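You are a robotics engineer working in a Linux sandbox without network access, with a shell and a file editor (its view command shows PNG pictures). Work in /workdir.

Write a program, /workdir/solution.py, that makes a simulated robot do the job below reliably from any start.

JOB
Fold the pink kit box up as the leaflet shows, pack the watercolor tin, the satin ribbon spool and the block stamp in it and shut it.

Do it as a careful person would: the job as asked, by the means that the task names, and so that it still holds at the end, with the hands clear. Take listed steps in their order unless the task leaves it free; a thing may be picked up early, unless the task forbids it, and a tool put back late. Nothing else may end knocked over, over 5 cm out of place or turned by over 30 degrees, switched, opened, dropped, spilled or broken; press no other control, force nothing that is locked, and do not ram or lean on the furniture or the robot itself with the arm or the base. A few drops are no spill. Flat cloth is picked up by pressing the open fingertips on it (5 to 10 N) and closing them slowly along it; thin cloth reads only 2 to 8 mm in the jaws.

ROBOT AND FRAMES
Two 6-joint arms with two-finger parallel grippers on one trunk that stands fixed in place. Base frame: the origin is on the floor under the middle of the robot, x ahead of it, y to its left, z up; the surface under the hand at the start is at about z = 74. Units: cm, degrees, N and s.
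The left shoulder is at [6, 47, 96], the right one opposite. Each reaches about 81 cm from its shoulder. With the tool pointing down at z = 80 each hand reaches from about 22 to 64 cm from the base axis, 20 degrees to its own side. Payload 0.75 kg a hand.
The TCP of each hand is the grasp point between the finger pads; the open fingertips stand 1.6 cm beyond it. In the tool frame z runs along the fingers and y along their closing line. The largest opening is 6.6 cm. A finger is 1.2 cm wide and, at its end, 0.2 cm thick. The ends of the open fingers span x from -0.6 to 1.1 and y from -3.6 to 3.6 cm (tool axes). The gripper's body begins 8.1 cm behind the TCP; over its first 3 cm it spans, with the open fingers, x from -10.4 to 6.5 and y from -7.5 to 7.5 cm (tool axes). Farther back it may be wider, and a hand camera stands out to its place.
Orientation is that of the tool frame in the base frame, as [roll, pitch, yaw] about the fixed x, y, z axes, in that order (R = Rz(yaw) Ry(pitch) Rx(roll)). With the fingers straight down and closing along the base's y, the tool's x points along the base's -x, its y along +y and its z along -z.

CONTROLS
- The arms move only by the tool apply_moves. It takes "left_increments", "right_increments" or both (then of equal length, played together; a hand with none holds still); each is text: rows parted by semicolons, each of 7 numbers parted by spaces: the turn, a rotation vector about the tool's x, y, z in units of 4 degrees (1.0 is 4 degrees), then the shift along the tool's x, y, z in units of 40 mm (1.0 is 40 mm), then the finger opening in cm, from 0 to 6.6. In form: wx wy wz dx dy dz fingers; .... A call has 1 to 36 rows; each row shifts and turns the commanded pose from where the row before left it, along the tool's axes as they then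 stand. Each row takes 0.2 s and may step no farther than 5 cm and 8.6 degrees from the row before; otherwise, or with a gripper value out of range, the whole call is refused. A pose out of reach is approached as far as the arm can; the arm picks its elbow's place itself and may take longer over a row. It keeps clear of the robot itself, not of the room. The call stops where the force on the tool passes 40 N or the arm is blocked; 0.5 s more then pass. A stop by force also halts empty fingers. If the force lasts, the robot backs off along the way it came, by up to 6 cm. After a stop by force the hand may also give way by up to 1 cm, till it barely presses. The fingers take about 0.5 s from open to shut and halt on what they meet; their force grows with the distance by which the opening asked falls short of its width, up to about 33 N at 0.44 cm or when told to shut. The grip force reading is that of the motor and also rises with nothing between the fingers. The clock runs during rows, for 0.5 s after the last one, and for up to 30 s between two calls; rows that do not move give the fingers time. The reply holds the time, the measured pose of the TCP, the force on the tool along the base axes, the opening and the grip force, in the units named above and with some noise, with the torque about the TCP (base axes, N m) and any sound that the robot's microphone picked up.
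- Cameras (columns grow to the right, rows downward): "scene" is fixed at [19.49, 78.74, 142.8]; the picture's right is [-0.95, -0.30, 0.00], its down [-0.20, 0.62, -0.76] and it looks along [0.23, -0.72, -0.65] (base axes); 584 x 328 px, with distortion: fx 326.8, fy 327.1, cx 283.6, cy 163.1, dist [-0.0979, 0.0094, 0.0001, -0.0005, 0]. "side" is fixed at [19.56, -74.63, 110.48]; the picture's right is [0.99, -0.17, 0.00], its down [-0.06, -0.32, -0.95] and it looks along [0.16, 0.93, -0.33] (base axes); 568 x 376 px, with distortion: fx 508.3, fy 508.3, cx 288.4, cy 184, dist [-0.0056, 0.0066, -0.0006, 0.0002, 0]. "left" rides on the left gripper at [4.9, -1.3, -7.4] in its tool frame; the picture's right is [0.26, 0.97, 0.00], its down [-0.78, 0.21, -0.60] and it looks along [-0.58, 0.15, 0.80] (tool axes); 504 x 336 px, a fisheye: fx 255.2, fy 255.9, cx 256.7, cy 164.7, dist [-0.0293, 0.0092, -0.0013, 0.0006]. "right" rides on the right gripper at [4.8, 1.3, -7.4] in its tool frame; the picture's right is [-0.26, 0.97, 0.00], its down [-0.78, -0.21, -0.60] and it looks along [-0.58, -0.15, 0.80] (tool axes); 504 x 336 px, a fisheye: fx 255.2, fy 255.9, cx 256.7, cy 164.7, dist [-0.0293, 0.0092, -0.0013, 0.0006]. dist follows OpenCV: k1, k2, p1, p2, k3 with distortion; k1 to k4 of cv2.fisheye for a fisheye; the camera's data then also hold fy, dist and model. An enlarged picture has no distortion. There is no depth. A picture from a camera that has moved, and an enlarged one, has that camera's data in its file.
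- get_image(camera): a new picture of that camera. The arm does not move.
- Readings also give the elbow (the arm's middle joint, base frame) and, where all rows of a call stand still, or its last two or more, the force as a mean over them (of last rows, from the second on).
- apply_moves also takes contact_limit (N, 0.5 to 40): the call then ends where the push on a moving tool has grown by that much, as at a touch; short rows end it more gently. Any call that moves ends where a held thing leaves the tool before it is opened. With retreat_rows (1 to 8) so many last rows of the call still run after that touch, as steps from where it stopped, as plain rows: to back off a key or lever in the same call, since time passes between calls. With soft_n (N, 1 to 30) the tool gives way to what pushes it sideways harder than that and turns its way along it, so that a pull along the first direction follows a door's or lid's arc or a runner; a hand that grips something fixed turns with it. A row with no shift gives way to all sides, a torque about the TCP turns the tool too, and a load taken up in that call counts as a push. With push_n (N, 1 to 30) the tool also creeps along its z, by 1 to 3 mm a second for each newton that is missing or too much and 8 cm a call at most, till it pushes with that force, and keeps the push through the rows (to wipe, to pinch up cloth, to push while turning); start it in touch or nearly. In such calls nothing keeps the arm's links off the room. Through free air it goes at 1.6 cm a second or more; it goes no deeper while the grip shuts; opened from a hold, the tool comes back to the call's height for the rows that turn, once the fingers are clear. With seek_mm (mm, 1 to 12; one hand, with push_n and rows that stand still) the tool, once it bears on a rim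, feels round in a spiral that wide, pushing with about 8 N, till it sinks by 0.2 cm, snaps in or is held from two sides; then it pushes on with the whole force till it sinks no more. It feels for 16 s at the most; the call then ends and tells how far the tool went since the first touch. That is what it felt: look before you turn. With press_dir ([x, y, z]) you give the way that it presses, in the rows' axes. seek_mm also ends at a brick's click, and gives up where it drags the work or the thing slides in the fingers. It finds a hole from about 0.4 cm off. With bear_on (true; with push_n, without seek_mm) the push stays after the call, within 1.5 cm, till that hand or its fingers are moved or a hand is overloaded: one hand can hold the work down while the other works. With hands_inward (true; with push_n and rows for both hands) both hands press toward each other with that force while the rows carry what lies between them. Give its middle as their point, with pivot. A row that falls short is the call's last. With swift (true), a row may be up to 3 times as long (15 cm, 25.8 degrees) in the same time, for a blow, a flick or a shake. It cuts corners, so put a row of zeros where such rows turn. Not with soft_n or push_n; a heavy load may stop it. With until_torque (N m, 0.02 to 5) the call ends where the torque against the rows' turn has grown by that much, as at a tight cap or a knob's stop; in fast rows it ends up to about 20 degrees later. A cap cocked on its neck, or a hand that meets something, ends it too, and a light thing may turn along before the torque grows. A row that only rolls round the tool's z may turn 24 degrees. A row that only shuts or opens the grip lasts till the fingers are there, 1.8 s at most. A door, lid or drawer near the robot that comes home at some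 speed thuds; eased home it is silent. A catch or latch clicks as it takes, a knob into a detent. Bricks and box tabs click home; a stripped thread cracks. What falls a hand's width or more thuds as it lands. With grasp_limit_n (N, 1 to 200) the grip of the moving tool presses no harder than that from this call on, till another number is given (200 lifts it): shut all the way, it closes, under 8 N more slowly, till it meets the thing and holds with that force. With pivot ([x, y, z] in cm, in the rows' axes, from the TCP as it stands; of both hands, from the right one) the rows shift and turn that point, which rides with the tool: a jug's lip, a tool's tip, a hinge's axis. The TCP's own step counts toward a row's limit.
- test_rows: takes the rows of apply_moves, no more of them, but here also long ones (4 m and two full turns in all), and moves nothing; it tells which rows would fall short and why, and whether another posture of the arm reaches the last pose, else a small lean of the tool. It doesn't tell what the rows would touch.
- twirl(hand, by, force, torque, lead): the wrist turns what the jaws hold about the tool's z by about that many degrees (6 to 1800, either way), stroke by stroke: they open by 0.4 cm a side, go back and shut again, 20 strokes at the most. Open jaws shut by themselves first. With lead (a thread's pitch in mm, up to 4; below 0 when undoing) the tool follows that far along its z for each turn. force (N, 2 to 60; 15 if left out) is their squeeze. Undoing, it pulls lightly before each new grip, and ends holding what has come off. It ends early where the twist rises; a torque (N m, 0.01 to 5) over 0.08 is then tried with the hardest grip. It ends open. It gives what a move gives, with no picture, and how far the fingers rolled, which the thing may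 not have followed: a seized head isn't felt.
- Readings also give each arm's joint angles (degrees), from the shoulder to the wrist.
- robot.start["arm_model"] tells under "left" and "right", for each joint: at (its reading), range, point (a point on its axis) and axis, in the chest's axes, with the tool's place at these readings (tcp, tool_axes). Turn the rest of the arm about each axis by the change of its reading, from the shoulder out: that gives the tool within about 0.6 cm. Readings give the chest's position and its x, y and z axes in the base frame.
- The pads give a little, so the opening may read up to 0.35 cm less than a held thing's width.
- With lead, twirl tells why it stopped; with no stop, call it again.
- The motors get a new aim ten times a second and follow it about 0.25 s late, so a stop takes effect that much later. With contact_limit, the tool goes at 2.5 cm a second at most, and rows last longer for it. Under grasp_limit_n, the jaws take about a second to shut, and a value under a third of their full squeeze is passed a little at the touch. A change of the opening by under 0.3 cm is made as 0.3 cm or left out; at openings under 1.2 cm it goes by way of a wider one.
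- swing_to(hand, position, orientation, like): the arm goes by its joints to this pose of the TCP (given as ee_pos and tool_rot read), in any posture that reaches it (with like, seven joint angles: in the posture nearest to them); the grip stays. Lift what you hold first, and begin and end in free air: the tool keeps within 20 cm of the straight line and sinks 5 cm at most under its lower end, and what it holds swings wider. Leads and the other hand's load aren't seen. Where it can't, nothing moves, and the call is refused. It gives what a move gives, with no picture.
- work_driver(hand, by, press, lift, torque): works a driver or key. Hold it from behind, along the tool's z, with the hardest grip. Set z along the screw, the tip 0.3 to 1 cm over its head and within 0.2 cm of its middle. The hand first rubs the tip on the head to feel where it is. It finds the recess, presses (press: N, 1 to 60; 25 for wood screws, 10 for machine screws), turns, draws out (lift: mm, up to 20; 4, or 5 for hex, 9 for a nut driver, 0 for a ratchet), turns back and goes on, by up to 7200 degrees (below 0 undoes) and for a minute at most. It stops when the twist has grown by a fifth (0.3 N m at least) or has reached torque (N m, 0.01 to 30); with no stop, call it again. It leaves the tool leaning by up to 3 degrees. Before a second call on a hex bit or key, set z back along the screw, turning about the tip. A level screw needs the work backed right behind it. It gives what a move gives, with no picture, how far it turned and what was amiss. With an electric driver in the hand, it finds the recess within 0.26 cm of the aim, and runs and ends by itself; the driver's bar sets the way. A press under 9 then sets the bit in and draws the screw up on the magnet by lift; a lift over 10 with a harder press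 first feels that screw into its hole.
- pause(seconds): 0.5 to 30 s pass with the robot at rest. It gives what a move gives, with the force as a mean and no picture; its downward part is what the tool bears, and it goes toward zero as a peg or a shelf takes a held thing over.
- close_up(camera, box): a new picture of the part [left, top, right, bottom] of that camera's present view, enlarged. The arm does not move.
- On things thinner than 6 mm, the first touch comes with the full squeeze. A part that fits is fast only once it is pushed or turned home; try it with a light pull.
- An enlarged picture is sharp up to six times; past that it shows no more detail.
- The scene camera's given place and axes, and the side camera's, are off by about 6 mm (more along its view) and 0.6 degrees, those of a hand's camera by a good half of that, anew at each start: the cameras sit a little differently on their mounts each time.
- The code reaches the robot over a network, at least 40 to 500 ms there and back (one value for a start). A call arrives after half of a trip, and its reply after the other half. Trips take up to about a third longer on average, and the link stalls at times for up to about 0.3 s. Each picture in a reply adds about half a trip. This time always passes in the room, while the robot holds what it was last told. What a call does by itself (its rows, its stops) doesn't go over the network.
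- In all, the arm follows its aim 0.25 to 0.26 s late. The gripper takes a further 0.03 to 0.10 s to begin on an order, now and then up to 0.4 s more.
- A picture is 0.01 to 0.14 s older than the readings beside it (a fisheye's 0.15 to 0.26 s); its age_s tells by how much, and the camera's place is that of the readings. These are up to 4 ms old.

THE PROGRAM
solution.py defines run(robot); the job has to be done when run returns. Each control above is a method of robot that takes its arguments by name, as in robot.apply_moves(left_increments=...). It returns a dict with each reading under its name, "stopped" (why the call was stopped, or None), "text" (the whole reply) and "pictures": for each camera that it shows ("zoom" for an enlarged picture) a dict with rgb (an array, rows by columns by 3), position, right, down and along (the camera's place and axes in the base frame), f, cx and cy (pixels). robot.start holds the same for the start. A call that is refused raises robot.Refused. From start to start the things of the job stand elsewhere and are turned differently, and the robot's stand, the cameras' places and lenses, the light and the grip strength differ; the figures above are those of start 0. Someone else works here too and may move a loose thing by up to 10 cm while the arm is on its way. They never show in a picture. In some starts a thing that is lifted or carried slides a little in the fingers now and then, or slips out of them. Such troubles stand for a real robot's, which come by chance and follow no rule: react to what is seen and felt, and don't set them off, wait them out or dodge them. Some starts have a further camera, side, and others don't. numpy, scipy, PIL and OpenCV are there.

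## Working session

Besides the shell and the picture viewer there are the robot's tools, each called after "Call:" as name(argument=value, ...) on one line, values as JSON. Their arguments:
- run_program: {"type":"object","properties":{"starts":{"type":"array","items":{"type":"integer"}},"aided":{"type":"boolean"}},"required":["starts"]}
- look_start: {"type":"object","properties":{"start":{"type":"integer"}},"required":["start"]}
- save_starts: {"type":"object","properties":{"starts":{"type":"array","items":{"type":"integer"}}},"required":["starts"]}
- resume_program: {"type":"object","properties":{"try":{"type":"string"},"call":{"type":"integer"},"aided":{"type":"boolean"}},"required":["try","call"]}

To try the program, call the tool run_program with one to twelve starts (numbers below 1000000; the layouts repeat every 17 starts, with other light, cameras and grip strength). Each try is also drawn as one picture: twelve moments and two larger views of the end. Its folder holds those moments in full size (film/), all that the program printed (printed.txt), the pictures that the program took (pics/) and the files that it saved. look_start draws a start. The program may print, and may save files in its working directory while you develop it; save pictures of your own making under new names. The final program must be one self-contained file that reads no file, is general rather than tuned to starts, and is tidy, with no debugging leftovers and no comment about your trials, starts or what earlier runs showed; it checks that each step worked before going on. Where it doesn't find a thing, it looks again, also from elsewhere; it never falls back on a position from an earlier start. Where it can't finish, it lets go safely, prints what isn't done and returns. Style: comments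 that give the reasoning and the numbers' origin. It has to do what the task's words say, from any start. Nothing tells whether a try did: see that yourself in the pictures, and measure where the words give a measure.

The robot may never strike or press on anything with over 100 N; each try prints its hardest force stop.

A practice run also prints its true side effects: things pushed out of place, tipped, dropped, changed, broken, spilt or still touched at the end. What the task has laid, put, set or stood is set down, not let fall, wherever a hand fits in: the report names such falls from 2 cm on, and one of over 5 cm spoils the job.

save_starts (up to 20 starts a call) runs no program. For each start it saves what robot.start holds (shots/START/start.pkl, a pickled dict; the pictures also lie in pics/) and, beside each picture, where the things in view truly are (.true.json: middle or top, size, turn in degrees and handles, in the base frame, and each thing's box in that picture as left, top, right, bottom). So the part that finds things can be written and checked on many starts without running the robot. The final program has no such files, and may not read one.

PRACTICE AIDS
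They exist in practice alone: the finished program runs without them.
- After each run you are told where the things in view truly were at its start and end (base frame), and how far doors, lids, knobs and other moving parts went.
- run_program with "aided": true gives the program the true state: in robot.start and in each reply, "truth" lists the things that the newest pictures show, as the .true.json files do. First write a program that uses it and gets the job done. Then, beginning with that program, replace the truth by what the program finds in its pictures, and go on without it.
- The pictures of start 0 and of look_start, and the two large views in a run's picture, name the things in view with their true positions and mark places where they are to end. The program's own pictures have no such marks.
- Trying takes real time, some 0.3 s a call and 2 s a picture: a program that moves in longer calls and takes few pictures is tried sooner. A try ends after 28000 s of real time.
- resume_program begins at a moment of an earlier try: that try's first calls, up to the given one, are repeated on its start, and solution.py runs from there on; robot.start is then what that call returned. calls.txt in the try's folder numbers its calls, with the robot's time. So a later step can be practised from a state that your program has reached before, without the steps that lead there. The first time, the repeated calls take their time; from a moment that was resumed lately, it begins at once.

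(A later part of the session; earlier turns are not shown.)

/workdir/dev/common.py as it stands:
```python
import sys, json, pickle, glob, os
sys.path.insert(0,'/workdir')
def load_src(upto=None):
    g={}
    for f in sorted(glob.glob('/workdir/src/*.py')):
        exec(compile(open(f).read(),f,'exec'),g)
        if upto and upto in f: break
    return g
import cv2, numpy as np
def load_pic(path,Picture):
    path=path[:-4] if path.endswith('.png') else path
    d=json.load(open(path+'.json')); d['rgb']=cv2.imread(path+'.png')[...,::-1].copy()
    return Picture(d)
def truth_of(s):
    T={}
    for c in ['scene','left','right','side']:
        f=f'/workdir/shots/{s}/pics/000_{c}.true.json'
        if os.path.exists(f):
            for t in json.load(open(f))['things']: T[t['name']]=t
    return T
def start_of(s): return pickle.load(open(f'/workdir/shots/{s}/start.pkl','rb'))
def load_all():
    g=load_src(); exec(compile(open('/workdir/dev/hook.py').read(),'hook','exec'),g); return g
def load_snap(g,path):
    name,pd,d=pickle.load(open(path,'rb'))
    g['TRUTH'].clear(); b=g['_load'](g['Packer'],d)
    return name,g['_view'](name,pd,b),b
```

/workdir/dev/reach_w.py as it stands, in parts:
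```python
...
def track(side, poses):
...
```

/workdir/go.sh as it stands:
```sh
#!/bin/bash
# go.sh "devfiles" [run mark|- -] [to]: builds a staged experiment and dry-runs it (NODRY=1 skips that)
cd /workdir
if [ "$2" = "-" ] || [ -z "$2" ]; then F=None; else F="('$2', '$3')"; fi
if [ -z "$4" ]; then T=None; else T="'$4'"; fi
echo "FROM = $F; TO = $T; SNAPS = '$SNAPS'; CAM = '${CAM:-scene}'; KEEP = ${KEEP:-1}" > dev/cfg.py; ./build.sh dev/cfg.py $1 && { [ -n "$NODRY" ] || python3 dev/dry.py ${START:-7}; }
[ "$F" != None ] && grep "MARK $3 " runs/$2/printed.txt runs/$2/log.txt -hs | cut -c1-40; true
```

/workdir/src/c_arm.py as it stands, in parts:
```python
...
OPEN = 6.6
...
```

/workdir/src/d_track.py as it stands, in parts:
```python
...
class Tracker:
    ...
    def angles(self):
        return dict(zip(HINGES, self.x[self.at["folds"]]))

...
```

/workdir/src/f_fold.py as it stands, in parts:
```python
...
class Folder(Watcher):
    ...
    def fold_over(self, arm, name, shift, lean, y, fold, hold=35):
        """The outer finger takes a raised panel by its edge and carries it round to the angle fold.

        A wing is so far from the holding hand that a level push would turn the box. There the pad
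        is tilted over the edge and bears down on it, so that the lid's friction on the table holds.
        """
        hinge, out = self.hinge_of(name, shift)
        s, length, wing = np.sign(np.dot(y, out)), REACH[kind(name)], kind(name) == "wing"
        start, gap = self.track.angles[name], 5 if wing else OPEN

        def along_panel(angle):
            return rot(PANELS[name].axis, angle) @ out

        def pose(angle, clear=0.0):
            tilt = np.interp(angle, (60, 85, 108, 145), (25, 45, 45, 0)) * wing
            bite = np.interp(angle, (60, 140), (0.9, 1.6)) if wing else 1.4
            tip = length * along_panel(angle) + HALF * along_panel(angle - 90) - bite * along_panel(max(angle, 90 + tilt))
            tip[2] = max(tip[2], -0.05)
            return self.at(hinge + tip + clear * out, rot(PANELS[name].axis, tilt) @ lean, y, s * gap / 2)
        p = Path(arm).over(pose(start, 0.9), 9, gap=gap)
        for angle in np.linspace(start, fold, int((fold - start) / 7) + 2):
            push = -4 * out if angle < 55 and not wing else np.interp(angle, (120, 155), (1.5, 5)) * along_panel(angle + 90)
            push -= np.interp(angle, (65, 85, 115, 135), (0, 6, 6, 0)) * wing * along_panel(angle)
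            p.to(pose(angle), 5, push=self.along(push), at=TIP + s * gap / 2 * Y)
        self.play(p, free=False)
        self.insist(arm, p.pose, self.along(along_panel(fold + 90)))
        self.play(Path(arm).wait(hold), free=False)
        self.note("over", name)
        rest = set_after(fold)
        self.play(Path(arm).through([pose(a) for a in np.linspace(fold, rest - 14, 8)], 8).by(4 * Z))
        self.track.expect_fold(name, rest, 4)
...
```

```bash
cd /workdir; cat src/g_pack.py dev/z1.py dev/z2.py dev/hook.py
```

```text
# ---------------------------------------------------------------- packing

# Places on the box's floor (u, v), with the long sides along v.
# They leave room for the fingers' backs beside each thing, and for wings and flap along the walls.
PACKED = {SPOOL: (2.8, 3.5), STAMP: (3.0, -2.7), TIN: (-2.75, 0.2)}


def grips(name):
    """Ways to hold a thing: lean, the way it leans, width in the jaws, tool pose in the thing's frame."""
    length, width, _ = SIZE[name]
    for turn in range(0, 360, {TIN: 180, SPOOL: 20, STAMP: 90}[name]):
        way, across = rot(Z, turn)[:, :2].T
        for lean in (0, 8, 20, 30, 40):
            for s in (-1, 1):
                end = 0.25 * Z - 0.7 * np.tan(np.radians(lean)) * way       # the pads' middle is on the thing's
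                yield lean, turn, length if turn % 180 == 90 else width, hand(end, leaning(lean, way), s * across)


def in_the_way(name, pose, boxes, spare=0.0):
    """Whether a thing lies where the blank, or a finger beside it, passes at any of these poses."""
    u, v, _ = np.vstack([apply(inv(box), footprint(name, pose)) for box in boxes]).T
    u = np.abs(u) - spare
    return np.any((v < 36) & (v + spare > -np.select([u < 3.5, u < 10, u < 17.5], [25.5, 22.3, 16], -36)))


class Packer(Folder):
    def __init__(self, robot):
        super().__init__(robot)
        self.packed = set()

    def room(self, name, points):
        """How far these points stay from the other things."""
        return min([distance_to(n, T, points).min() for n, T in self.things.items() if n != name], default=9)

    def inside(self, name):
        u, v, _ = apply(inv(self.track.box), footprint(name, self.things[name])).T
        return np.abs(u).max() < SIDE_U + 0.3 and np.abs(v).max() < WALL_V + 0.3

    def best_move(self, arm, name, goals, most_lean=40):
        """The easiest grip that can take a thing and set it on one of goals(turn), a list with the
        best first: (grip, width, goal), or None."""
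        options = []
        for lean, turn, width, grip in grips(name):
            start = self.things[name] @ grip
            if lean <= most_lean and (most_lean > 8 or width == SIZE[name][1]):
                room = self.room(name, apply(start, [TIP + s * (width / 2 + 0.9) * Y for s in (-1, 1)]))
                cost = arm.strain(start) + lean / 15 + 3 * max(2 - room, 0) + width / 4
                if cost < np.inf and room > 0.9:
                    options.append((cost, turn, grip, width))
        moves = []
        for cost, turn, grip, width in sorted(options, key=lambda o: o[0])[:20]:
            for rank, goal in enumerate(goals(turn)[:25]):
                total = cost + arm.strain(goal @ grip) + rank / 10
                if total < np.inf:
                    moves.append((total, grip, width, goal))
                    break
        return min(moves, key=lambda m: m[0])[1:] if moves else None

    def check_grip(self, arm, width):
        if abs(arm.opening - width + 0.1) > 0.45:
            raise Slipped("the fingers hold nothing of that width")

    def move_thing(self, arm, name, grip, width, goal):
        """Picks a thing up and sets it down at goal. It travels low, and rises only to pass a wall.
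        Nothing is done if a last look from above finds it gone from its place. Tells whether the
        fingers still held it when it touched down."""
        before = self.things[name]
        above = shifted(before @ grip @ frame(p=2 * X), 7 * Z)
        self.play(Path(arm).over(above, 10, gap=OPEN).wait(1))
        if not self.spot(name, arm, before[:3, 3]) or gap_between(before, self.things[name])[0] > 1.5:
            return False
        start, end, placed = self.things[name] @ grip, goal @ grip, False
        self.play(Path(arm).to(shifted(start, 2.2 * Z), 8, gap=min(width + 1.8, OPEN)).wait(1))
        self.settle(arm)
        self.play(Path(arm).to(start, 4).wait(1), free=False)
        try:
            self.play(Path(arm).grip(0, 7), free=False, grasp_limit_n=18)
            self.check_grip(arm, width)
            p = Path(arm).by(2.4 * Z, 6)
            way = np.linspace(0, 1, 30)[:, None] * (start - end)[:3, 3]
            if self.walled_in(goal[:3, 3]):
                for d in [d for d in way if self.box_distance(end[:3, 3] + d) > SIZE[name][0] / 2 + 2.5][:1]:
                    p.to(shifted(end, d * (1, 1, 0) + 2.4 * Z), 14, 45)
                self.play(p.wait(1), carrying=True)
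                self.check_grip(arm, width)
                in_box = inv(self.track.box) @ goal
                self.see()
                goal = self.track.box @ in_box
                end = goal @ grip
                p = Path(arm).by(5.2 * Z, 14).to(shifted(end, 7.4 * Z), 16, 42).wait(1)
            self.play(p.to(shifted(end, 2.4 * Z), 14, 45).wait(1), carrying=True)
            self.play(Path(arm).to(shifted(end, 0.5 * Z), 5).to(shifted(end, -0.05 * Z), 2).wait(1), free=False, carrying=True)
            self.check_grip(arm, width)
            self.things[name], placed = goal, True
        except Slipped:
            self.things[name] = arm.true() @ inv(grip)
            self.things[name][2, 3] = TABLE_Z
        except Trouble as why:
            print("The %s is put back: %s" % (name, why))
            self.play(Path(arm).over(shifted(start, 0.5 * Z), 8).to(start, 2).wait(1), free=False)
        self.play(Path(arm).grip(width + 0.6, 4).by(9 * Z, 8), grasp_limit_n=200)
        return placed

    def draw_near(self, arm, name):
        """Shut fingertips press on a thing's top and draw it toward the shoulder, by the freest way."""
        pose = self.things[name]
        top = pose[:3, 3] + SIZE[name][2] * Z
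        way, far = arm.way_to(top)
        shifts = [rot(Z, a) @ -way * np.clip(far - 54, 4, 13) for a in (0, -15, 15, -30, 30, -45, 45)]

        def freedom(shift):
            swept = np.vstack([footprint(name, shifted(pose, s * shift)) for s in (0.3, 0.6, 1)])
            return min(self.room(name, swept), min(map(self.box_distance, swept)), 2.5)
        shift = max(shifts, key=freedom)
        start = self.pressing(arm, top, top + shift)
        if start is None:
            raise Trouble("the %s is out of reach" % name)
        self.play(Path(arm).over(shifted(start, 2 * Z), 10, gap=0).wait(1))
        self.settle(arm, shifted(start, 0.5 * Z))
        p = Path(arm).to(start, 1.5).to(start, push=-5 * Z, rows=3)
        p.to(shifted(start, shift), 5, push=2 * unit(shift) - 5 * Z).wait(1)
        self.play(p.to(p.pose, rows=2).by(8 * Z))
        self.things[name] = shifted(pose, shift)

    def free_places(self, name, xs, ys, fits):
        """Poses on the table that fit, with finger room all round; the nearest to the grid's middle first."""
        places = []
        for pose in (flat_pose(x, y, TABLE_Z, yaw) for x in xs for y in ys for yaw in range(0, 360, 30)):
            points = footprint(name, pose)
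            room = self.room(name, points)
            if room > 2.5 and fits(pose) and self.on_table(points + 0.6 * (points - pose[:3, 3])):
                places.append((np.hypot(pose[0, 3] - np.mean(xs), pose[1, 3] - ys[0]) - 2 * min(room, 4.5), pose))
        return [pose for _, pose in sorted(places, key=lambda place: place[0])]

    def clear_way(self, boxes):
        """Things in the blank's way are set aside on the right, from where they are packed later.
        Those that only the left hand can take, it first sets down between the hands."""
        def far(pose):
            return self.right.way_to(pose[:3, 3])[1]

        def misplaced(name):
            return in_the_way(name, self.things[name], boxes) or far(self.things[name]) > 71
        for _ in range(12):
            name = min(filter(misplaced, SIZE), key=lambda n: far(self.things[n]), default=None)
            if name is None:
                return
            self.locate(name)
            if not misplaced(name):
                continue
            aside = self.free_places(name, range(32, 60, 3), range(-24, -42, -2),
                                     lambda T: 33 < far(T) < 55 and not in_the_way(name, T, boxes, 1.5))
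            between = self.free_places(name, range(35, 45, 3), range(2, -12, -2), lambda T: far(T) < 56)
            for arm, other, places in ((self.right, self.left, aside), (self.left, self.right, between)):
                def facing(turn):       # the places at which this grip leans toward the shoulder
                    return [T for T in places if np.dot(rot(Z, yaw_of(T) + turn)[:, 0], arm.way_to(T[:3, 3])[0]) < -0.9]
                move = self.best_move(arm, name, facing)
                if move:
                    self.rest(other)
                    self.move_thing(arm, name, *move)
                    self.locate(name)
                    break
            else:
                self.draw_near(self.nearer(self.things[name][:3, 3]), name)
        raise Trouble("no room can be made for folding")

    def pack(self, name):
        def places(turn):
            return [self.track.box @ flat_pose(*PACKED[name], HALF, -90 - turn)]
        for _ in range(8):
            self.locate(name)
            if self.inside(name):
                return
            move = self.best_move(self.right, name, places, most_lean=8)
            if not move:
                self.draw_near(self.right, name)
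            elif self.move_thing(self.right, name, *move):
                # Walls and shade may hide it now, so the touch counts unless it is seen elsewhere.
                foot = self.things[name][:3, 3]
                self.look_at(self.right, foot)
                self.spot(name, self.right, foot)
                if self.inside(name):
                    self.packed.add(name)
                    return
        raise Trouble("the %s does not get into the box" % name)
DRY = 'DRY' in globals() and DRY
class Dev(Job):
    def note(self, *words):
        if DRY: return
        if words[1] is None: return
        if SNAPS and re.search(SNAPS, '%s %s' % words[:2]):
            pts = [[u, v, z] for u in (-13, 13) for v in (-20, 14) for z in (0, 10)]
            if words[1] in ('flap', 'wingL', 'wingR', 'back'): pts = [[u, v, z] for u in (-14, 14) for v in (-9, 30) for z in (0, 18)]
            if words[1] == 'lid': pts = [[u, v, z] for u in (-10, 10) for v in (-11, 11) for z in (0, 16)]
            snap(self, CAM if CAM in self.first else 'scene', words[0], pts)
        print('   .', *words, tr())
    def withdraw(self):
        print('   TROUBLE at call', self.ncall, tr())
        for a in self.arms.values(): print('  ', a.side, 'tip', tip_in_box(self, a), 'gap', a.opening, 'F', a.force, 'q', np.round(a.q))
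        for c in self.first: snap(self, c, 'trouble')
        super().withdraw()
    def picture(self, name):
        v = super().picture(name); v.file = self.ncall, name; return v
    def zoom(self, name, points):
        v = super().zoom(name, points); v.file = self.ncall, 'zoom'; return v
    def seen(self, views, best):
        _os.makedirs('s', exist_ok=True); d = _dump(self); d['first'] = {}
        _pk.dump(([{k: x for k, x in _slim(v).items()} for v in views], d), open('s/%03d_see.pk' % self.ncall, 'wb')) if KEEP else 0
        if 'pink kit box' not in TRUTH: return print('   see[%d] %.2f' % (self.ncall, best.share()), best.box[:2, 3], round(yaw_of(best.box), 1), ' '.join('%s=%d' % (n, a) for n, a in best.angles.items() if abs(a - self.__dict__.setdefault('was', {}).get(n, 0)) > 4 and not self.was.update({n: a})))
        t = TRUTH['pink kit box']; p = best.box; e = np.r_[p[:2, 3] - t['centre'][:2], wrap(yaw_of(p) - t['yaw'])]
        bad = ['%s %.0f not %.0f' % (n, a, TRUTH[n]['now']) for n, a in best.angles.items() if n in TRUTH and 'old' not in TRUTH[n] and abs(a - TRUTH[n]['now']) > 5]
        news = tr().split('tilt')[1][3:]; jump = np.abs(e - getattr(self, 'err', e * 0)); self.err = e
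        if bad or news and KEEP or best.share() < 0.8 or max(jump[:2]) > 0.25 or jump[2] > 1.5:
            print('   see[%d] %.2f' % (self.ncall, best.share()), t['centre'][:2], t['yaw'], 'err', e, news, '!!' * bool(bad), ', '.join(bad))
    def spotted(self, name, found):
        t = TRUTH.get(name); s, p = found[0] if found else (0, None)
        e = None if p is None or t is None else np.r_[p[:2, 3] - t['centre'][:2], wrap(yaw_of(p) - t['yaw'], 180) * (name != SPOOL)]
        if s < 0.8 or e is not None and (max(abs(e[:2])) > 0.5 or abs(e[2]) > 4): print('   spot[%d] %s %.2f' % (self.ncall, name[-5:], s), e, t and t['centre'])
    def move_thing(self, arm, name, grip, width, goal):
        a = self.things[name][:2, 3]; r = super().move_thing(arm, name, grip, width, goal)
        t = TRUTH.get(name); print('   move', arm.side, name[-5:], a, 'lean %.0f' % np.degrees(np.arccos(-grip[2, 2])), '->', goal[:2, 3], round(wrap(yaw_of(goal), 180)), t and (t['centre'], t['yaw'], t['tilt']), r); return r
    def draw_near(self, arm, name):
        a = self.things[name][:2, 3]; super().draw_near(arm, name); t = TRUTH.get(name)
        print('   draw', arm.side, name[-5:], a, '->', self.things[name][:2, 3], t and (t['centre'], t['yaw']))
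if DRY:
    class Dev(Dev):
        def see(self, *a, **k): pass
        def picture(self, name): return self.first[name]
        def zoom(self, name, points): return self.first[name]
        def map_table(self, view): self.table += 1
        def spot(self, name, arm, foot): return True
        def seat_tabs(self, arm): super().seat_tabs(arm); return True
        def check_grip(self, *a): pass
        def candidates(self, name, *a):
            t = TRUTH[name]; self.things[name] = flat_pose(*t['centre'][:2], 74, t['yaw']); return [(1, self.things[name])]
def run(robot):
    if FROM: b = restore(Dev, robot, *FROM)
    else: _truth(robot.start); b = Dev(robot)
    stages(b, [(f.__name__, f) for _, f in b.steps()], FROM and FROM[1], TO)
_play = Bot.play
def stepped(self, *paths, **kw):
    p = paths[0]
    if not (getattr(self, 'step_it', 0) and p.arm is self.left and len(p.rows) > 25 and p.rows[0][0] is not p.rows[-1][0] and not kw.get('free', True)): return _play(self, *paths, **kw)
    rows = p.rows; k = next(i for i, r in enumerate(rows) if np.abs(r[2]).max() > 0.1)
    for a, b in [(0, k)] + [(i, i + 2) for i in range(k, len(rows), 2)]:
        q = Path(p.arm); q.rows = rows[a:b]; q.pose, q.gap, q.load = q.rows[-1]
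        _play(self, q, **kw); s = np.sign(tip_in_box(self, p.arm)[0]) if a == 0 else s
        print('   step', apply(inv(self.track.box) @ q.pose, TIP + s * q.gap / 2 * Y), tip_in_box(self, p.arm, s * p.arm.opening / 2), 'F', self.left.force, 'R', tip_in_box(self, self.right), self.right.opening, self.right.force, tr()[4:])
if not DRY: Bot.play = stepped
def run(robot):
    b = restore(Dev, robot, *FROM); b.step_it = 1
    b.crease_wings()


# ======== development harness ========
import pickle as _pk, os as _os, glob as _gl, time as _tm
np.set_printoptions(linewidth=200, suppress=True, precision=2)
TRUTH = {}
if 'DRY' not in globals() and 'load_all' not in globals() and _os.getcwd().startswith('/workdir/runs'):
    _print = print
    def print(*a, **k):
        with open('log.txt', 'a') as f: _print(*a, file=f)
SHORT = {'left side': 'sideL', 'right side': 'sideR', 'left front ear': 'frontearL', 'right front ear': 'frontearR',
         'left back ear': 'backearL', 'right back ear': 'backearR', 'front wall': 'front', 'wall top': 'rim',
         'inner wall': 'inner', 'back wall': 'back', 'lid': 'lid', 'left lid wing': 'wingL', 'right lid wing': 'wingR', 'lid flap': 'flap'}
def _truth(reply):
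    if reply.get('truth'):
        for t in TRUTH.values(): t['old'] = True
        for t in reply['truth']:
            n = t['name']; TRUTH[SHORT.get(n[13:], n) if n.startswith('pink kit box ') else n] = t
_said = {}
def _news(n):
    v = TRUTH[n]['now']
    if abs(v - _said.get(n, 0)) < 0.7: return False
    _said[n] = v; return True
def tr(*names):
    b = TRUTH.get('pink kit box')
    return ('box %s %s tilt %s ' % (b['centre'], b['yaw'], b['tilt']) if b else '') + ' '.join('%s=%s%s' % (n, TRUTH[n]['now'], '?' * ('old' in TRUTH[n])) for n in HINGES if n in TRUTH and _news(n))
_call = Bot.call
def _dev_call(self, name, **kw):
    r = _call(self, name, **kw); _truth(r); self.ncall = getattr(self, 'ncall', 0) + 1
    self.time = r.get('time_s', getattr(self, 'time', 0))
    for line in r.get('text', '').split('\n'):
        if name not in ('get_image', 'close_up') and line and not re.match('left|right|chest|time_s|stop', line): print('   [%d] %s' % (self.ncall, line[:150]))
    if r.get('stopped'): print('   [%d] STOP %s' % (self.ncall, r['stopped'][:90]), r.get('left_force'), r.get('right_force'))
    return r
Bot.call = _dev_call
def _dump(b):
    d = {k: v for k, v in b.__dict__.items() if k not in ('robot', 'arms', 'left', 'right', 'track', 'first')}
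    arms = {s: {k: (v.__dict__ if k == 'chain' else v) for k, v in a.__dict__.items()} for s, a in b.arms.items()}
    return dict(bot=d, arms=arms, track={k: v for k, v in b.track.__dict__.items() if k != 'arms'}, first={k: _slim(v) for k, v in b.first.items()}, truth=dict(TRUTH))
def _make(cls, d):
    o = cls.__new__(cls); o.__dict__.update(d); return o
def _slim(v):
    return {k: x for k, x in v.__dict__.items() if k not in ('pink', 'tint', 'robot', 'wood')}
def _view(name, d, b):
    v = _make(View, d); v.name = name; v.classify()
    if name in b.arms and not hasattr(v, 'basis'): a = b.arms[name]; v.read, v.basis = a.read, a.offset_basis(a.q)
    return v
def _load(cls, s, robot=None):
    b = _make(cls, s['bot']); b.robot = robot; b.heard = ''; b.__dict__.setdefault('tries', Counter()); b.__dict__.setdefault('packed', set())
    b.arms = {k: _make(Arm, dict(v, chain=_make(Chain, v['chain']))) for k, v in s['arms'].items()}
    b.left, b.right = b.arms['left'], b.arms['right']
    b.track = _make(Tracker, dict(s['track'], arms=b.arms)); b.first = {k: _view(k, v, b) for k, v in s['first'].items()}
    TRUTH.update(s['truth'])
    return b
def mark(b, name):
    _pk.dump(_dump(b), open('st_%s.pkl' % name, 'wb')); print('MARK %s call %d t=%.1f' % (name, getattr(b, 'ncall', 0), getattr(b, 'time', 0)), tr())
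def restore(cls, robot, run, name):
    b = _load(cls, _pk.load(open('/workdir/runs/%s/st_%s.pkl' % (run, name), 'rb')), robot); return b
def tip_in_box(b, arm, finger=0.0):
    return apply(inv(b.track.box) @ arm.true(), TIP + finger * Y)
def snap(b, name, label, pts=None):
    pts = [[u, v, z] for u in (-15, 15) for v in (-15, 15) for z in (0, 9)] if pts is None else pts
    pic = b.picture(name) if name in b.arms else b.zoom(name, apply(b.track.box, pts))
    keep(b, name, pic, label); return pic
def keep(b, name, pic, label):
    _os.makedirs('s', exist_ok=True); f = 's/%03d_%s_%s' % (getattr(b, 'ncall', 0), label, name)
    cv2.imwrite(f + '.png', pic.rgb[..., ::-1])
    d = _dump(b); d['first'] = {}
    _pk.dump((name, _slim(pic), d), open(f + '.pkl', 'wb'))
_restore0 = restore
def restore(cls, robot, run, name):
    b = _restore0(cls, robot, run, name)
    for a in b.arms.values():
        if not hasattr(a, 'load'): a.load, a.lead = np.zeros(6), np.zeros(6)
    return b

def sync(b, picture=True):
    """Box pose and folds from the truth."""
    if 'DRY' in globals(): return
    if picture:
        late = b.track.angles['inner'] > 80
        keep(b, 'scene', b.zoom('scene', apply(b.track.box, [[u, v, z] for u in (-16, 16) for v in ((6, 34) if late else (-21, 34)) for z in (0, 16 if late else 9)])), 'sync')
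    for n in HINGES:
        if n in TRUTH and 'old' not in TRUTH[n]: b.track.expect_fold(n, TRUTH[n]['now'], 0.3)
    t = TRUTH['pink kit box']; i = b.track.at['box'].start; yaw = t['yaw']
    for n in ('lid', 'inner', 'back'):
        if n in TRUTH and 'old' not in TRUTH[n]:
            d = np.array(TRUTH[n]['centre'][:2]) - t['centre'][:2]
            if np.linalg.norm(d) > 10:
                y2 = wrap(np.degrees(np.arctan2(d[1], d[0])) - 90, 180); yaw = np.clip(y2, yaw - 0.5, yaw + 0.5); break
    for k, v, sd in ((0, t['centre'][0], 0.05), (1, t['centre'][1], 0.05), (5, yaw, 0.3)): b.track.reset(i + k, v, sd)
def stages(b, steps, first=None, last=None):
    names = [n for n, _ in steps]
    for n, f in steps[(names.index(first) + 1 if first else 0):(names.index(last) + 1 if last else None)]:
        if globals().get('DRY'): f()
        elif not b.attempt(f): return print('GAVE UP', n, tr())
        mark(b, n)
```

```bash
cd /workdir; cat runs/067_start4/log.txt | cut -c1-190 | head -70
```

```text
   step [12.3  23.1   3.84] [12.26 22.65  4.09] F [ 1.9 -0.2  3.7] R [-0.36 -7.45  1.48] 0.9 [ 5.   6.3 13.6] [39.3, 5.3, 74.1] 1.0 tilt 0 sideL=90.9 frontearL=89.6 backearL=89.2? sideR=91.2
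   step [10.95 23.1   4.12] [10.77 22.79  4.03] F [ 8.7 -4.5 -5.9] R [-0.38 -7.49  1.43] 0.9 [ 4.3  5.4 13.8] [39.3, 5.2, 74.1] 2.0 tilt 0 back=1.7 wingR=64.7
   step [ 9.97 23.1   4.52] [ 9.57 22.85  4.22] F [ 5.5 -0.1  7.2] R [-0.41 -7.54  1.37] 0.9 [ 3.4  5.1 13.4] [39.2, 5.2, 74.1] 2.0 tilt 0 back=-0.0 lid=-0.0 wingR=76.2
   step [ 8.85 23.1   4.58] [ 8.62 22.85  4.41] F [ 8.1 -1.2 -0.5] R [-0.42 -7.55  1.35] 0.9 [ 3.5  5.8 12.2] [39.2, 5.2, 74.1] 2.0 tilt 0 wingR=87.0
   step [ 7.7  23.1   4.31] [ 7.36 22.83  4.03] F [ 6.6 -4.7 -2.6] R [-0.43 -7.55  1.33] 0.9 [ 2.8  3.5 12.7] [39.2, 5.2, 74.1] 2.0 tilt 0 wingR=101.8
   step [ 6.67 23.1   3.74] [ 6.48 22.9   3.6 ] F [ 0.2 -0.4 -3.9] R [-0.42 -7.57  1.33] 0.9 [ 2.6  4.7 13.2] [39.1, 5.2, 74.1] 2.0 tilt 0 wingR=108.4
   step [ 6.15 23.1   3.39] [ 6.05 23.04  3.34] F [ 0.8 -0.7 -4.9] R [-0.49 -7.63  1.25] 0.9 [ 2.1  2.8 13.7] [39.0, 5.1, 74.1] 3.0 tilt 0 wingR=106.9
   step [ 5.81 23.1   3.08] [ 5.66 23.02  3.08] F [-5.5  4.2  4. ] R [-0.52 -7.69  1.16] 0.9 [ 5.7  6.4 12.7] [38.8, 5.0, 74.1] 4.0 tilt 0 wingR=105.9
   step [ 5.51 23.1   2.74] [ 5.16 23.01  2.64] F [-5.   5.   3.1] R [-0.57 -7.78  1.06] 0.93 [ 3.9  2.7 12. ] [38.6, 4.9, 74.1] 6.0 tilt 0 wingR=100.0
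   step [ 5.09 23.1   2.22] [ 4.61 23.02  2.06] F [-6.4  4.9  2.6] R [-0.64 -7.85  0.99] 0.96 [ 1.   2.4 13.1] [38.3, 4.8, 74.1] 8.0 tilt 0 wingR=90.2
   step [ 4.67 23.1   1.44] [ 4.22 23.12  1.21] F [4.1 0.  5. ] R [-0.67 -7.87  0.95] 0.96 [ 2.   0.7 12.6] [38.1, 4.8, 74.1] 9.0 tilt 0 wingR=85.4
   . over wingR box [38.1, 4.8, 74.1] 9.0 tilt 0 
   see[285] 0.74 [38.5, 4.8] 6.0 err [ 0.39 -0.46 -0.8 ] lid=-1.8 wingR=58.6 !! backearL 83 not 89
   step [12.33 23.1   3.82] [12.43 22.67  4.24] F [ 2.  -1.8  3.7] R [-0.31 -7.24  0.85] 0.9 [-0.1  1.6 11. ] [38.5, 4.8, 74.1] 6.0 tilt 0 
   step [10.98 23.1   4.1 ] [11.06 22.65  4.36] F [ 8.3 -5.1 -5.7] R [-0.31 -7.24  0.85] 0.9 [ 1.   1.2 11.2] [38.5, 4.8, 74.1] 6.0 tilt 0 back=1.9 wingR=62.6
   step [10.   23.1   4.51] [10.15 22.71  4.59] F [ 5.8 -1.5  7.9] R [-0.31 -7.24  0.85] 0.9 [ 2.   1.2 11.7] [38.5, 4.8, 74.1] 6.0 tilt 0 back=-0.0 lid=-0.0 wingR=72.8
   step [ 8.88 23.1   4.59] [ 8.99 22.72  4.88] F [ 7.2 -3.6  2.6] R [-0.31 -7.24  0.85] 0.9 [ 1.8  1.  11.8] [38.5, 4.8, 74.1] 6.0 tilt 0 wingR=85.4
   step [ 7.72 23.1   4.32] [ 7.93 22.7   4.68] F [ 4.1 -3.4  3. ] R [-0.31 -7.24  0.84] 0.9 [ 1.1  1.1 12. ] [38.5, 4.8, 74.1] 6.0 tilt 0 wingR=99.1
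   step [ 6.7  23.1   3.76] [ 6.85 22.97  3.73] F [-0.4  0.6 -3.6] R [-0.32 -7.24  0.84] 0.9 [ 1.2  1.8 12. ] [38.5, 4.8, 74.1] 6.0 tilt 0 wingR=111.7
   step [ 6.16 23.1   3.4 ] [ 6.39 22.96  3.55] F [ 1.5  0.3 -4.4] R [-0.32 -7.24  0.84] 0.9 [ 0.   0.8 10.9] [38.5, 4.8, 74.1] 6.0 tilt 0 wingR=115.8
   step [ 5.81 23.1   3.09] [ 5.95 22.92  3.28] F [-1.9  3.4 -0.6] R [-0.32 -7.24  0.84] 0.9 [ 0.4  0.4 11.6] [38.5, 4.8, 74.1] 6.0 tilt 0 wingR=122.9
   step [ 5.51 23.1   2.75] [ 5.36 22.85  2.86] F [-5.2  5.2  3.9] R [-0.32 -7.25  0.83] 0.9 [ 1.2  1.1 11.1] [38.4, 4.8, 74.1] 6.0 tilt 0 wingR=132.4
   step [ 5.1  23.1   2.22] [ 4.74 22.83  2.17] F [-5.7  5.9  3.5] R [-0.33 -7.25  0.83] 0.9 [ 1.3  1.4 11.7] [38.4, 4.8, 74.1] 6.0 tilt 0 wingR=145.8
   step [ 4.67 23.1   1.44] [ 4.35 22.77  1.36] F [ 3.6 -0.4  6.9] R [-0.33 -7.25  0.83] 0.9 [ 1.7  1.6 11.4] [38.4, 4.8, 74.1] 6.0 tilt 0 wingR=159.4
   . over wingR box [38.4, 4.8, 74.1] 6.0 tilt 0 wingR=161.0
   see[303] 0.72 [38.4, 4.8] 6.0 err [ 0.45 -0.46 -0.62] lid=-1.2 wingR=95.5 !! backearL 83 not 89
   step [-12.49  23.1    3.72] [-12.6   22.8    4.04] F [ 2.9 -1.8  3.9] R [-0.33 -7.28  0.82] 0.9 [ 0.8  0.8 11.2] [38.4, 4.7, 74.1] 6.0 tilt 0 back=0.9
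   step [-11.1   23.1    4.03] [-11.08  22.81   4.33] F [-9.3  5.2  3.7] R [-0.32 -7.28  0.81] 0.9 [ 0.5  0.7 12.1] [38.4, 4.7, 74.1] 6.0 tilt 0 wingL=65.3
   step [-10.12  23.1    4.48] [-9.88 22.85  4.49] F [-10.6   5.4   5.8] R [-0.32 -7.33  0.75] 0.9 [ 1.6  0.3 11.5] [38.6, 4.7, 74.1] 4.0 tilt 0 back=-0.0 lid=-0.0 wingL=70.2
   step [-9.  23.1  4.6] [-9.15 22.88  4.72] F [-12.    6.2  12.3] R [-0.32 -7.33  0.74] 0.9 [ 1.4  1.1 10.5] [38.6, 4.7, 74.2] 4.0 tilt 0 wingL=78.5
   step [-7.81 23.1   4.35] [-7.85 22.67  4.13] F [-10.2   3.9   6.6] R [-0.32 -7.33  0.74] 0.9 [ 0.6 -0.4 11. ] [38.7, 4.7, 74.1] 4.0 tilt 0 wingL=96.1
   step [-6.78 23.1   3.81] [-6.99 22.7   3.61] F [ 8.5 -5.5 -4.1] R [-0.32 -7.34  0.73] 0.9 [ 1.3  0.  11.2] [38.7, 4.7, 74.1] 4.0 tilt 0 wingL=104.8
   step [-6.22 23.1   3.44] [-6.42 22.68  3.4 ] F [ 7.7 -4.1 -2.5] R [-0.32 -7.34  0.73] 0.9 [ 1.4  0.6 10.1] [38.7, 4.7, 74.1] 4.0 tilt 0 wingL=108.3
   step [-5.84 23.1   3.11] [-5.85 22.73  3.18] F [ 8.1 -6.1 -4.2] R [-0.34 -7.4   0.64] 0.9 [0.5 0.9 9.3] [39.0, 4.6, 74.1] 2.0 tilt 0 wingL=101.3
   step [-5.53 23.1   2.77] [-5.39 22.76  2.98] F [ 7.2 -5.  -4. ] R [-0.34 -7.42  0.62] 0.9 [1.  1.  9.9] [39.1, 4.6, 74.1] 1.0 tilt 0 wingL=98.8
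   step [-5.11 23.1   2.24] [-4.98 22.76  2.3 ] F [ 5.8 -4.9 -3.7] R [-0.35 -7.45  0.6 ] 0.93 [ 0.8  1.  10.8] [39.3, 4.6, 74.1] -1.0 tilt 0 wingL=90.5
   step [-4.67 23.1   1.44] [-4.8  22.85  1.35] F [-8.1  4.6  4.5] R [-0.34 -7.46  0.59] 0.93 [ 1.4  0.8 10.4] [39.4, 4.6, 74.1] -2.0 tilt 0 wingL=86.0
   . over wingL box [39.5, 4.5, 74.1] -2.0 tilt 0 
   see[321] 0.68 [39.1, 4.5] 1.0 err [ 0.39 -0.48 -0.94] lid=-1.8 wingL=57.9 !! backearL 82 not 89, flap 63 not 56
   step [-12.35  23.1    3.81] [-12.2   22.98   3.86] F [ 2.1 -0.7  3.4] R [-0.3  -7.17  0.49] 0.9 [0.5 1.3 9.6] [39.1, 4.5, 74.1] 1.0 tilt 0 back=3.8
   step [-11.   23.1   4.1] [-10.65  23.07   4.04] F [-9.7  4.9  2.8] R [-0.3  -7.17  0.49] 0.9 [0.9 0.8 8.9] [39.1, 4.5, 74.1] 1.0 tilt 0 back=2.4 wingL=73.8
   step [-10.02  23.1    4.51] [-9.49 23.03  4.11] F [-9.7  4.1  3.7] R [-0.3  -7.17  0.49] 0.9 [-0.3  1.2  9.5] [39.1, 4.5, 74.1] 1.0 tilt 0 back=0.8 lid=-1.1 wingL=88.1
   step [-8.9  23.1   4.59] [-8.55 22.97  4.02] F [-10.9   3.1   5.1] R [-0.3  -7.17  0.49] 0.9 [1.2 1.2 9.8] [39.1, 4.5, 74.1] 1.0 tilt 0 back=-0.0 lid=-0.0 wingL=99.2
   step [-7.73 23.1   4.32] [-7.64 22.98  3.78] F [-10.9   4.6   4.8] R [-0.3  -7.17  0.49] 0.9 [ 1.3 -0.2  9.1] [39.1, 4.5, 74.1] 1.0 tilt 0 wingL=109.4
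   step [-6.71 23.1   3.76] [-6.73 23.    3.26] F [ 9.7 -4.6 -4. ] R [-0.29 -7.18  0.48] 0.9 [-0.9  0.8  9.9] [39.2, 4.5, 74.1] 0.0 tilt 0 wingL=115.3 wingR=93.6
   step [-6.17 23.1   3.4 ] [-6.2  23.05  3.13] F [ 8.4 -4.4 -4. ] R [-0.29 -7.2   0.46] 0.9 [1.1 0.7 9.5] [39.3, 4.5, 74.1] 0.0 tilt 0 wingL=116.8
   step [-5.82 23.1   3.09] [-5.65 23.06  3.01] F [ 7.2 -3.4 -2.8] R [-0.3  -7.24  0.44] 0.93 [ 0.4 -0.4  9.4] [39.4, 4.5, 74.1] -1.0 tilt 0 wingL=119.5
   step [-5.52 23.1   2.75] [-5.15 23.07  2.71] F [ 7.  -4.6 -2.7] R [-0.3  -7.25  0.44] 0.93 [0.3 0.2 9.4] [39.4, 4.5, 74.1] -1.0 tilt 0 wingL=128.7
   step [-5.1  23.1   2.22] [-4.65 23.05  2.28] F [ 6.7 -5.5 -2.5] R [-0.3  -7.25  0.44] 0.93 [1.3 0.6 8.3] [39.4, 4.5, 74.1] -1.0 tilt 0 wingL=139.3
   step [-4.67 23.1   1.44] [-4.04 23.02  1.46] F [-5.8  2.8  6.1] R [-0.3  -7.25  0.44] 0.93 [0.2 0.5 9.9] [39.4, 4.5, 74.1] -1.0 tilt 0 wingL=155.8
   . over wingL box [39.4, 4.5, 74.1] -1.0 tilt 0 wingL=157.4
   see[337] 0.88 [39.4, 4.5] -1.0 err [ 0.37 -0.5  -0.83] wingL=93.3 !! backearL 82 not 89
```

```bash
cd /workdir; cat dev/dry.py
```

```text
"""Dry run of solution.py: perfect arms, no pictures. Reports reach use and clearances."""
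import sys, os, pickle, inspect, numpy as np
sys.path.insert(0, '/workdir/dev'); from body import *
from scipy.spatial import cKDTree
os.makedirs('/tmp/dry', exist_ok=True); os.chdir('/tmp/dry')
g = {'__name__': 'dry', 'DRY': True}; exec(compile(open('/workdir/solution.py').read(), 'solution.py', 'exec'), g)
Bot, Arm, apply = g['Bot'], g['Arm'], g['apply']
stat = {'t': 0, 'calls': 0}
SHEET = {}; SWEPT = {}
for n, p in g['PANELS'].items():
    lo, hi = p.outline.min(0), p.outline.max(0)
    P = np.stack(np.meshgrid(*[np.linspace(a + .01, b - .01, int((b - a) / 0.7) + 2) for a, b in zip(lo, hi)]), -1).reshape(-1, 2)
    P = P[g['in_polygon'](p.outline, P)]; SHEET[n] = np.c_[P, 0 * P[:, 0]]
def cloud(a):
    T = a.true(); pts = a.chain.links(a.q)[1]
    return apply(T, BODY), apply(T, fingers(a.gap)), np.linspace(pts[2], pts[4], 12)
def play(self, *paths, free=True, **kw):
    n = max(len(p.rows) for p in paths); stat['t'] += n * 0.2 + 0.8; stat['calls'] += 1
    where = '/'.join('%s:%d' % (f.function, f.lineno) for f in inspect.stack()[1:3][::-1])
    for p in paths: p.wait(n - len(p.rows))
    fr = g['panel_frames'](self.track.angles); names = sum([[k] * len(v) for k, v in SHEET.items()], [])
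    box = cKDTree(np.vstack([apply(self.track.box @ fr[k], v) for k, v in SHEET.items()]))
    worst = {}
    def flag(key, value, limit, text):
        if value < limit and value < worst.get(key, (1e9,))[0]: worst[key] = (value, text)
    for i in range(n):
        for p in paths:
            a = p.arm; q0 = a.q_wish.copy()
            try: a.row(*p.rows[i])
            except g['Trouble'] as e: print('  XX', where, 'row', i, e, np.round(a.q)); raise
            a.q = a.q_wish.copy(); a.read = a.chain.fk(a.q); a.opening = a.gap
            t = '%s row %d/%d q %s' % (a.side, i, n, np.round(a.q))
            flag('limit', np.minimum(a.q - a.chain.lo, a.chain.hi - a.q).min(), 4, t); flag('elbow', a.q[2], 30, t); flag('step', -np.abs(a.q - q0).max(), -22, t)
            body, fing, fore = cloud(a)
            SWEPT.setdefault((where.split(':')[0], a.side), []).append(apply(g['inv'](self.track.box), np.vstack([body, fing] + [fore + 3 * d for d in np.vstack([np.eye(3), -np.eye(3)])])))
            flag('table', body[:, 2].min() - 74, 2, t)
            flag('platform', np.hypot(np.maximum(body[:, 0] - 17, 0), np.maximum(body[:, 2] - 83, 0)).min(), 2, t)
            d, k = box.query(body); flag('box', d.min(), 1.2, names[k[d.argmin()]] + ' ' + t)
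        (b1, f1, e1), (b2, f2, e2) = cloud(self.left), cloud(self.right)
        h1, h2 = np.vstack([b1, f1]), np.vstack([b2, f2]); t2 = cKDTree(h2)
        flag('hands', min(t2.query(h1)[0].min(), t2.query(e1)[0].min() - 3, cKDTree(h1).query(e2)[0].min() - 3), 3, 'row %d/%d' % (i, n))
    for p in paths: p.arm.touching = not free
    for k, (v, t) in worst.items():
      if k not in SKIP: print('  !! %s %s %.1f %s' % (where, k, v, t))
    return {}
Bot.play = play
Bot.settle = lambda self, arm, pose=None, **k: pose is None or play(self, g['Path'](arm).to(pose))
Bot.call = lambda *a, **k: {}
g['snap'] = lambda *a, **k: None; g['mark'] = lambda *a, **k: None; g['DRY'] = True
class R: start = None
if len(sys.argv) > 1: R.start = pickle.load(open('/workdir/shots/%s/start.pkl' % sys.argv[1], 'rb'))
g['print'] = print if os.environ.get('V') else lambda *a, **k: None
from common import truth_of
R.start['truth'] = list(truth_of(sys.argv[1]).values())
SKIP = os.environ.get('SKIP', 'box').split(',')
try: g['run'](R()); print('dry ok: %d moves, %.0f s' % (stat['calls'], stat['t']))
except g['Trouble'] as e: print('dry trouble', e)
pickle.dump(SWEPT, open('/tmp/dry/swept.pkl', 'wb'))
```

```bash
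cd /workdir; cat dev/body.py; python3 - <<'E'
import re
s=open('src/f_fold.py').read()
s=s.replace("start, gap = self.track.angles[name], 5 if wing else OPEN","start, gap = self.track.angles[name], 3 if wing else OPEN")
s=s.replace("np.interp(angle, (60, 85, 108, 145), (25, 45, 45, 0)) * wing","np.interp(angle, (60, 85, 125, 160), (25, 45, 45, 8)) * wing")
s=s.replace("bite = np.interp(angle, (60, 140), (0.9, 1.6)) if wing else 1.4","bite = np.interp(angle, (60, 125, 160), (0.9, 1.1, 1.4)) if wing else 1.4")
s=s.replace("np.interp(angle, (65, 85, 115, 135), (0, 6, 6, 0)) * wing","np.interp(angle, (65, 85, 125, 150), (0, 6, 5, 0)) * wing")
open('src/f_fold.py','w').write(s)
E
SKIP=none START=4 ./go.sh "dev/z1.py" 065_start4 bend_lid_parts crease_wings
```

```text
"""Point model of a hand and arm for offline clearance checks."""
import numpy as np
def grid(lo, hi, step=1.0):
    ax = [np.linspace(a, b, max(2, int((b - a) / step) + 1)) for a, b in zip(lo, hi)]
    P = np.stack(np.meshgrid(*ax), -1).reshape(-1, 3)
    return P[((P == lo) | (P == hi)).any(1)]
BODY = np.vstack([grid((-3.3, -7.5, -11), (3.3, 7.5, -8.1)), grid((-10.4, -2.3, -12.5), (-3, 2.3, -8.1)), grid((3, -2.6, -9), (6.5, 2.6, -6.2)), grid((-3.2, -3.2, -23), (3.2, 3.2, -11), 1.5)])
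def fingers(gap):
    out = []
    for s in (-1, 1):
        for d in np.linspace(0, 9.7, 12):
            e = min(d, 5.5)
            out += [(x, s * (gap / 2 + t), 1.6 - d) for x in (-0.15 - 0.36 * e, 0.33, 0.81 + 0.21 * e) for t in (0, 0.2 + 0.4 * e)]
    return np.array(out)
  !! bend:1839/fold_over:1343 step -26.9 left row 21/40 q [ 32.  27. 119. -82.  22.  16.]
  !! bend:1839/fold_over:1343 step -22.7 left row 1/35 q [ 34.  16. 121. -57.  26.  -8.]
  !! bend:1839/fold_over:1343 box 0.2 wingR left row 23/35 q [ 23.  45.  88.  16.  92. -74.]
  !! bend:1839/fold_over:1348 box 0.4 wingR left row 7/17 q [ 24.  42.  92.  14.  84. -74.]
dry ok: 7 moves, 42 s
MARK bend_lid_parts call 268 t=566.9 box
```

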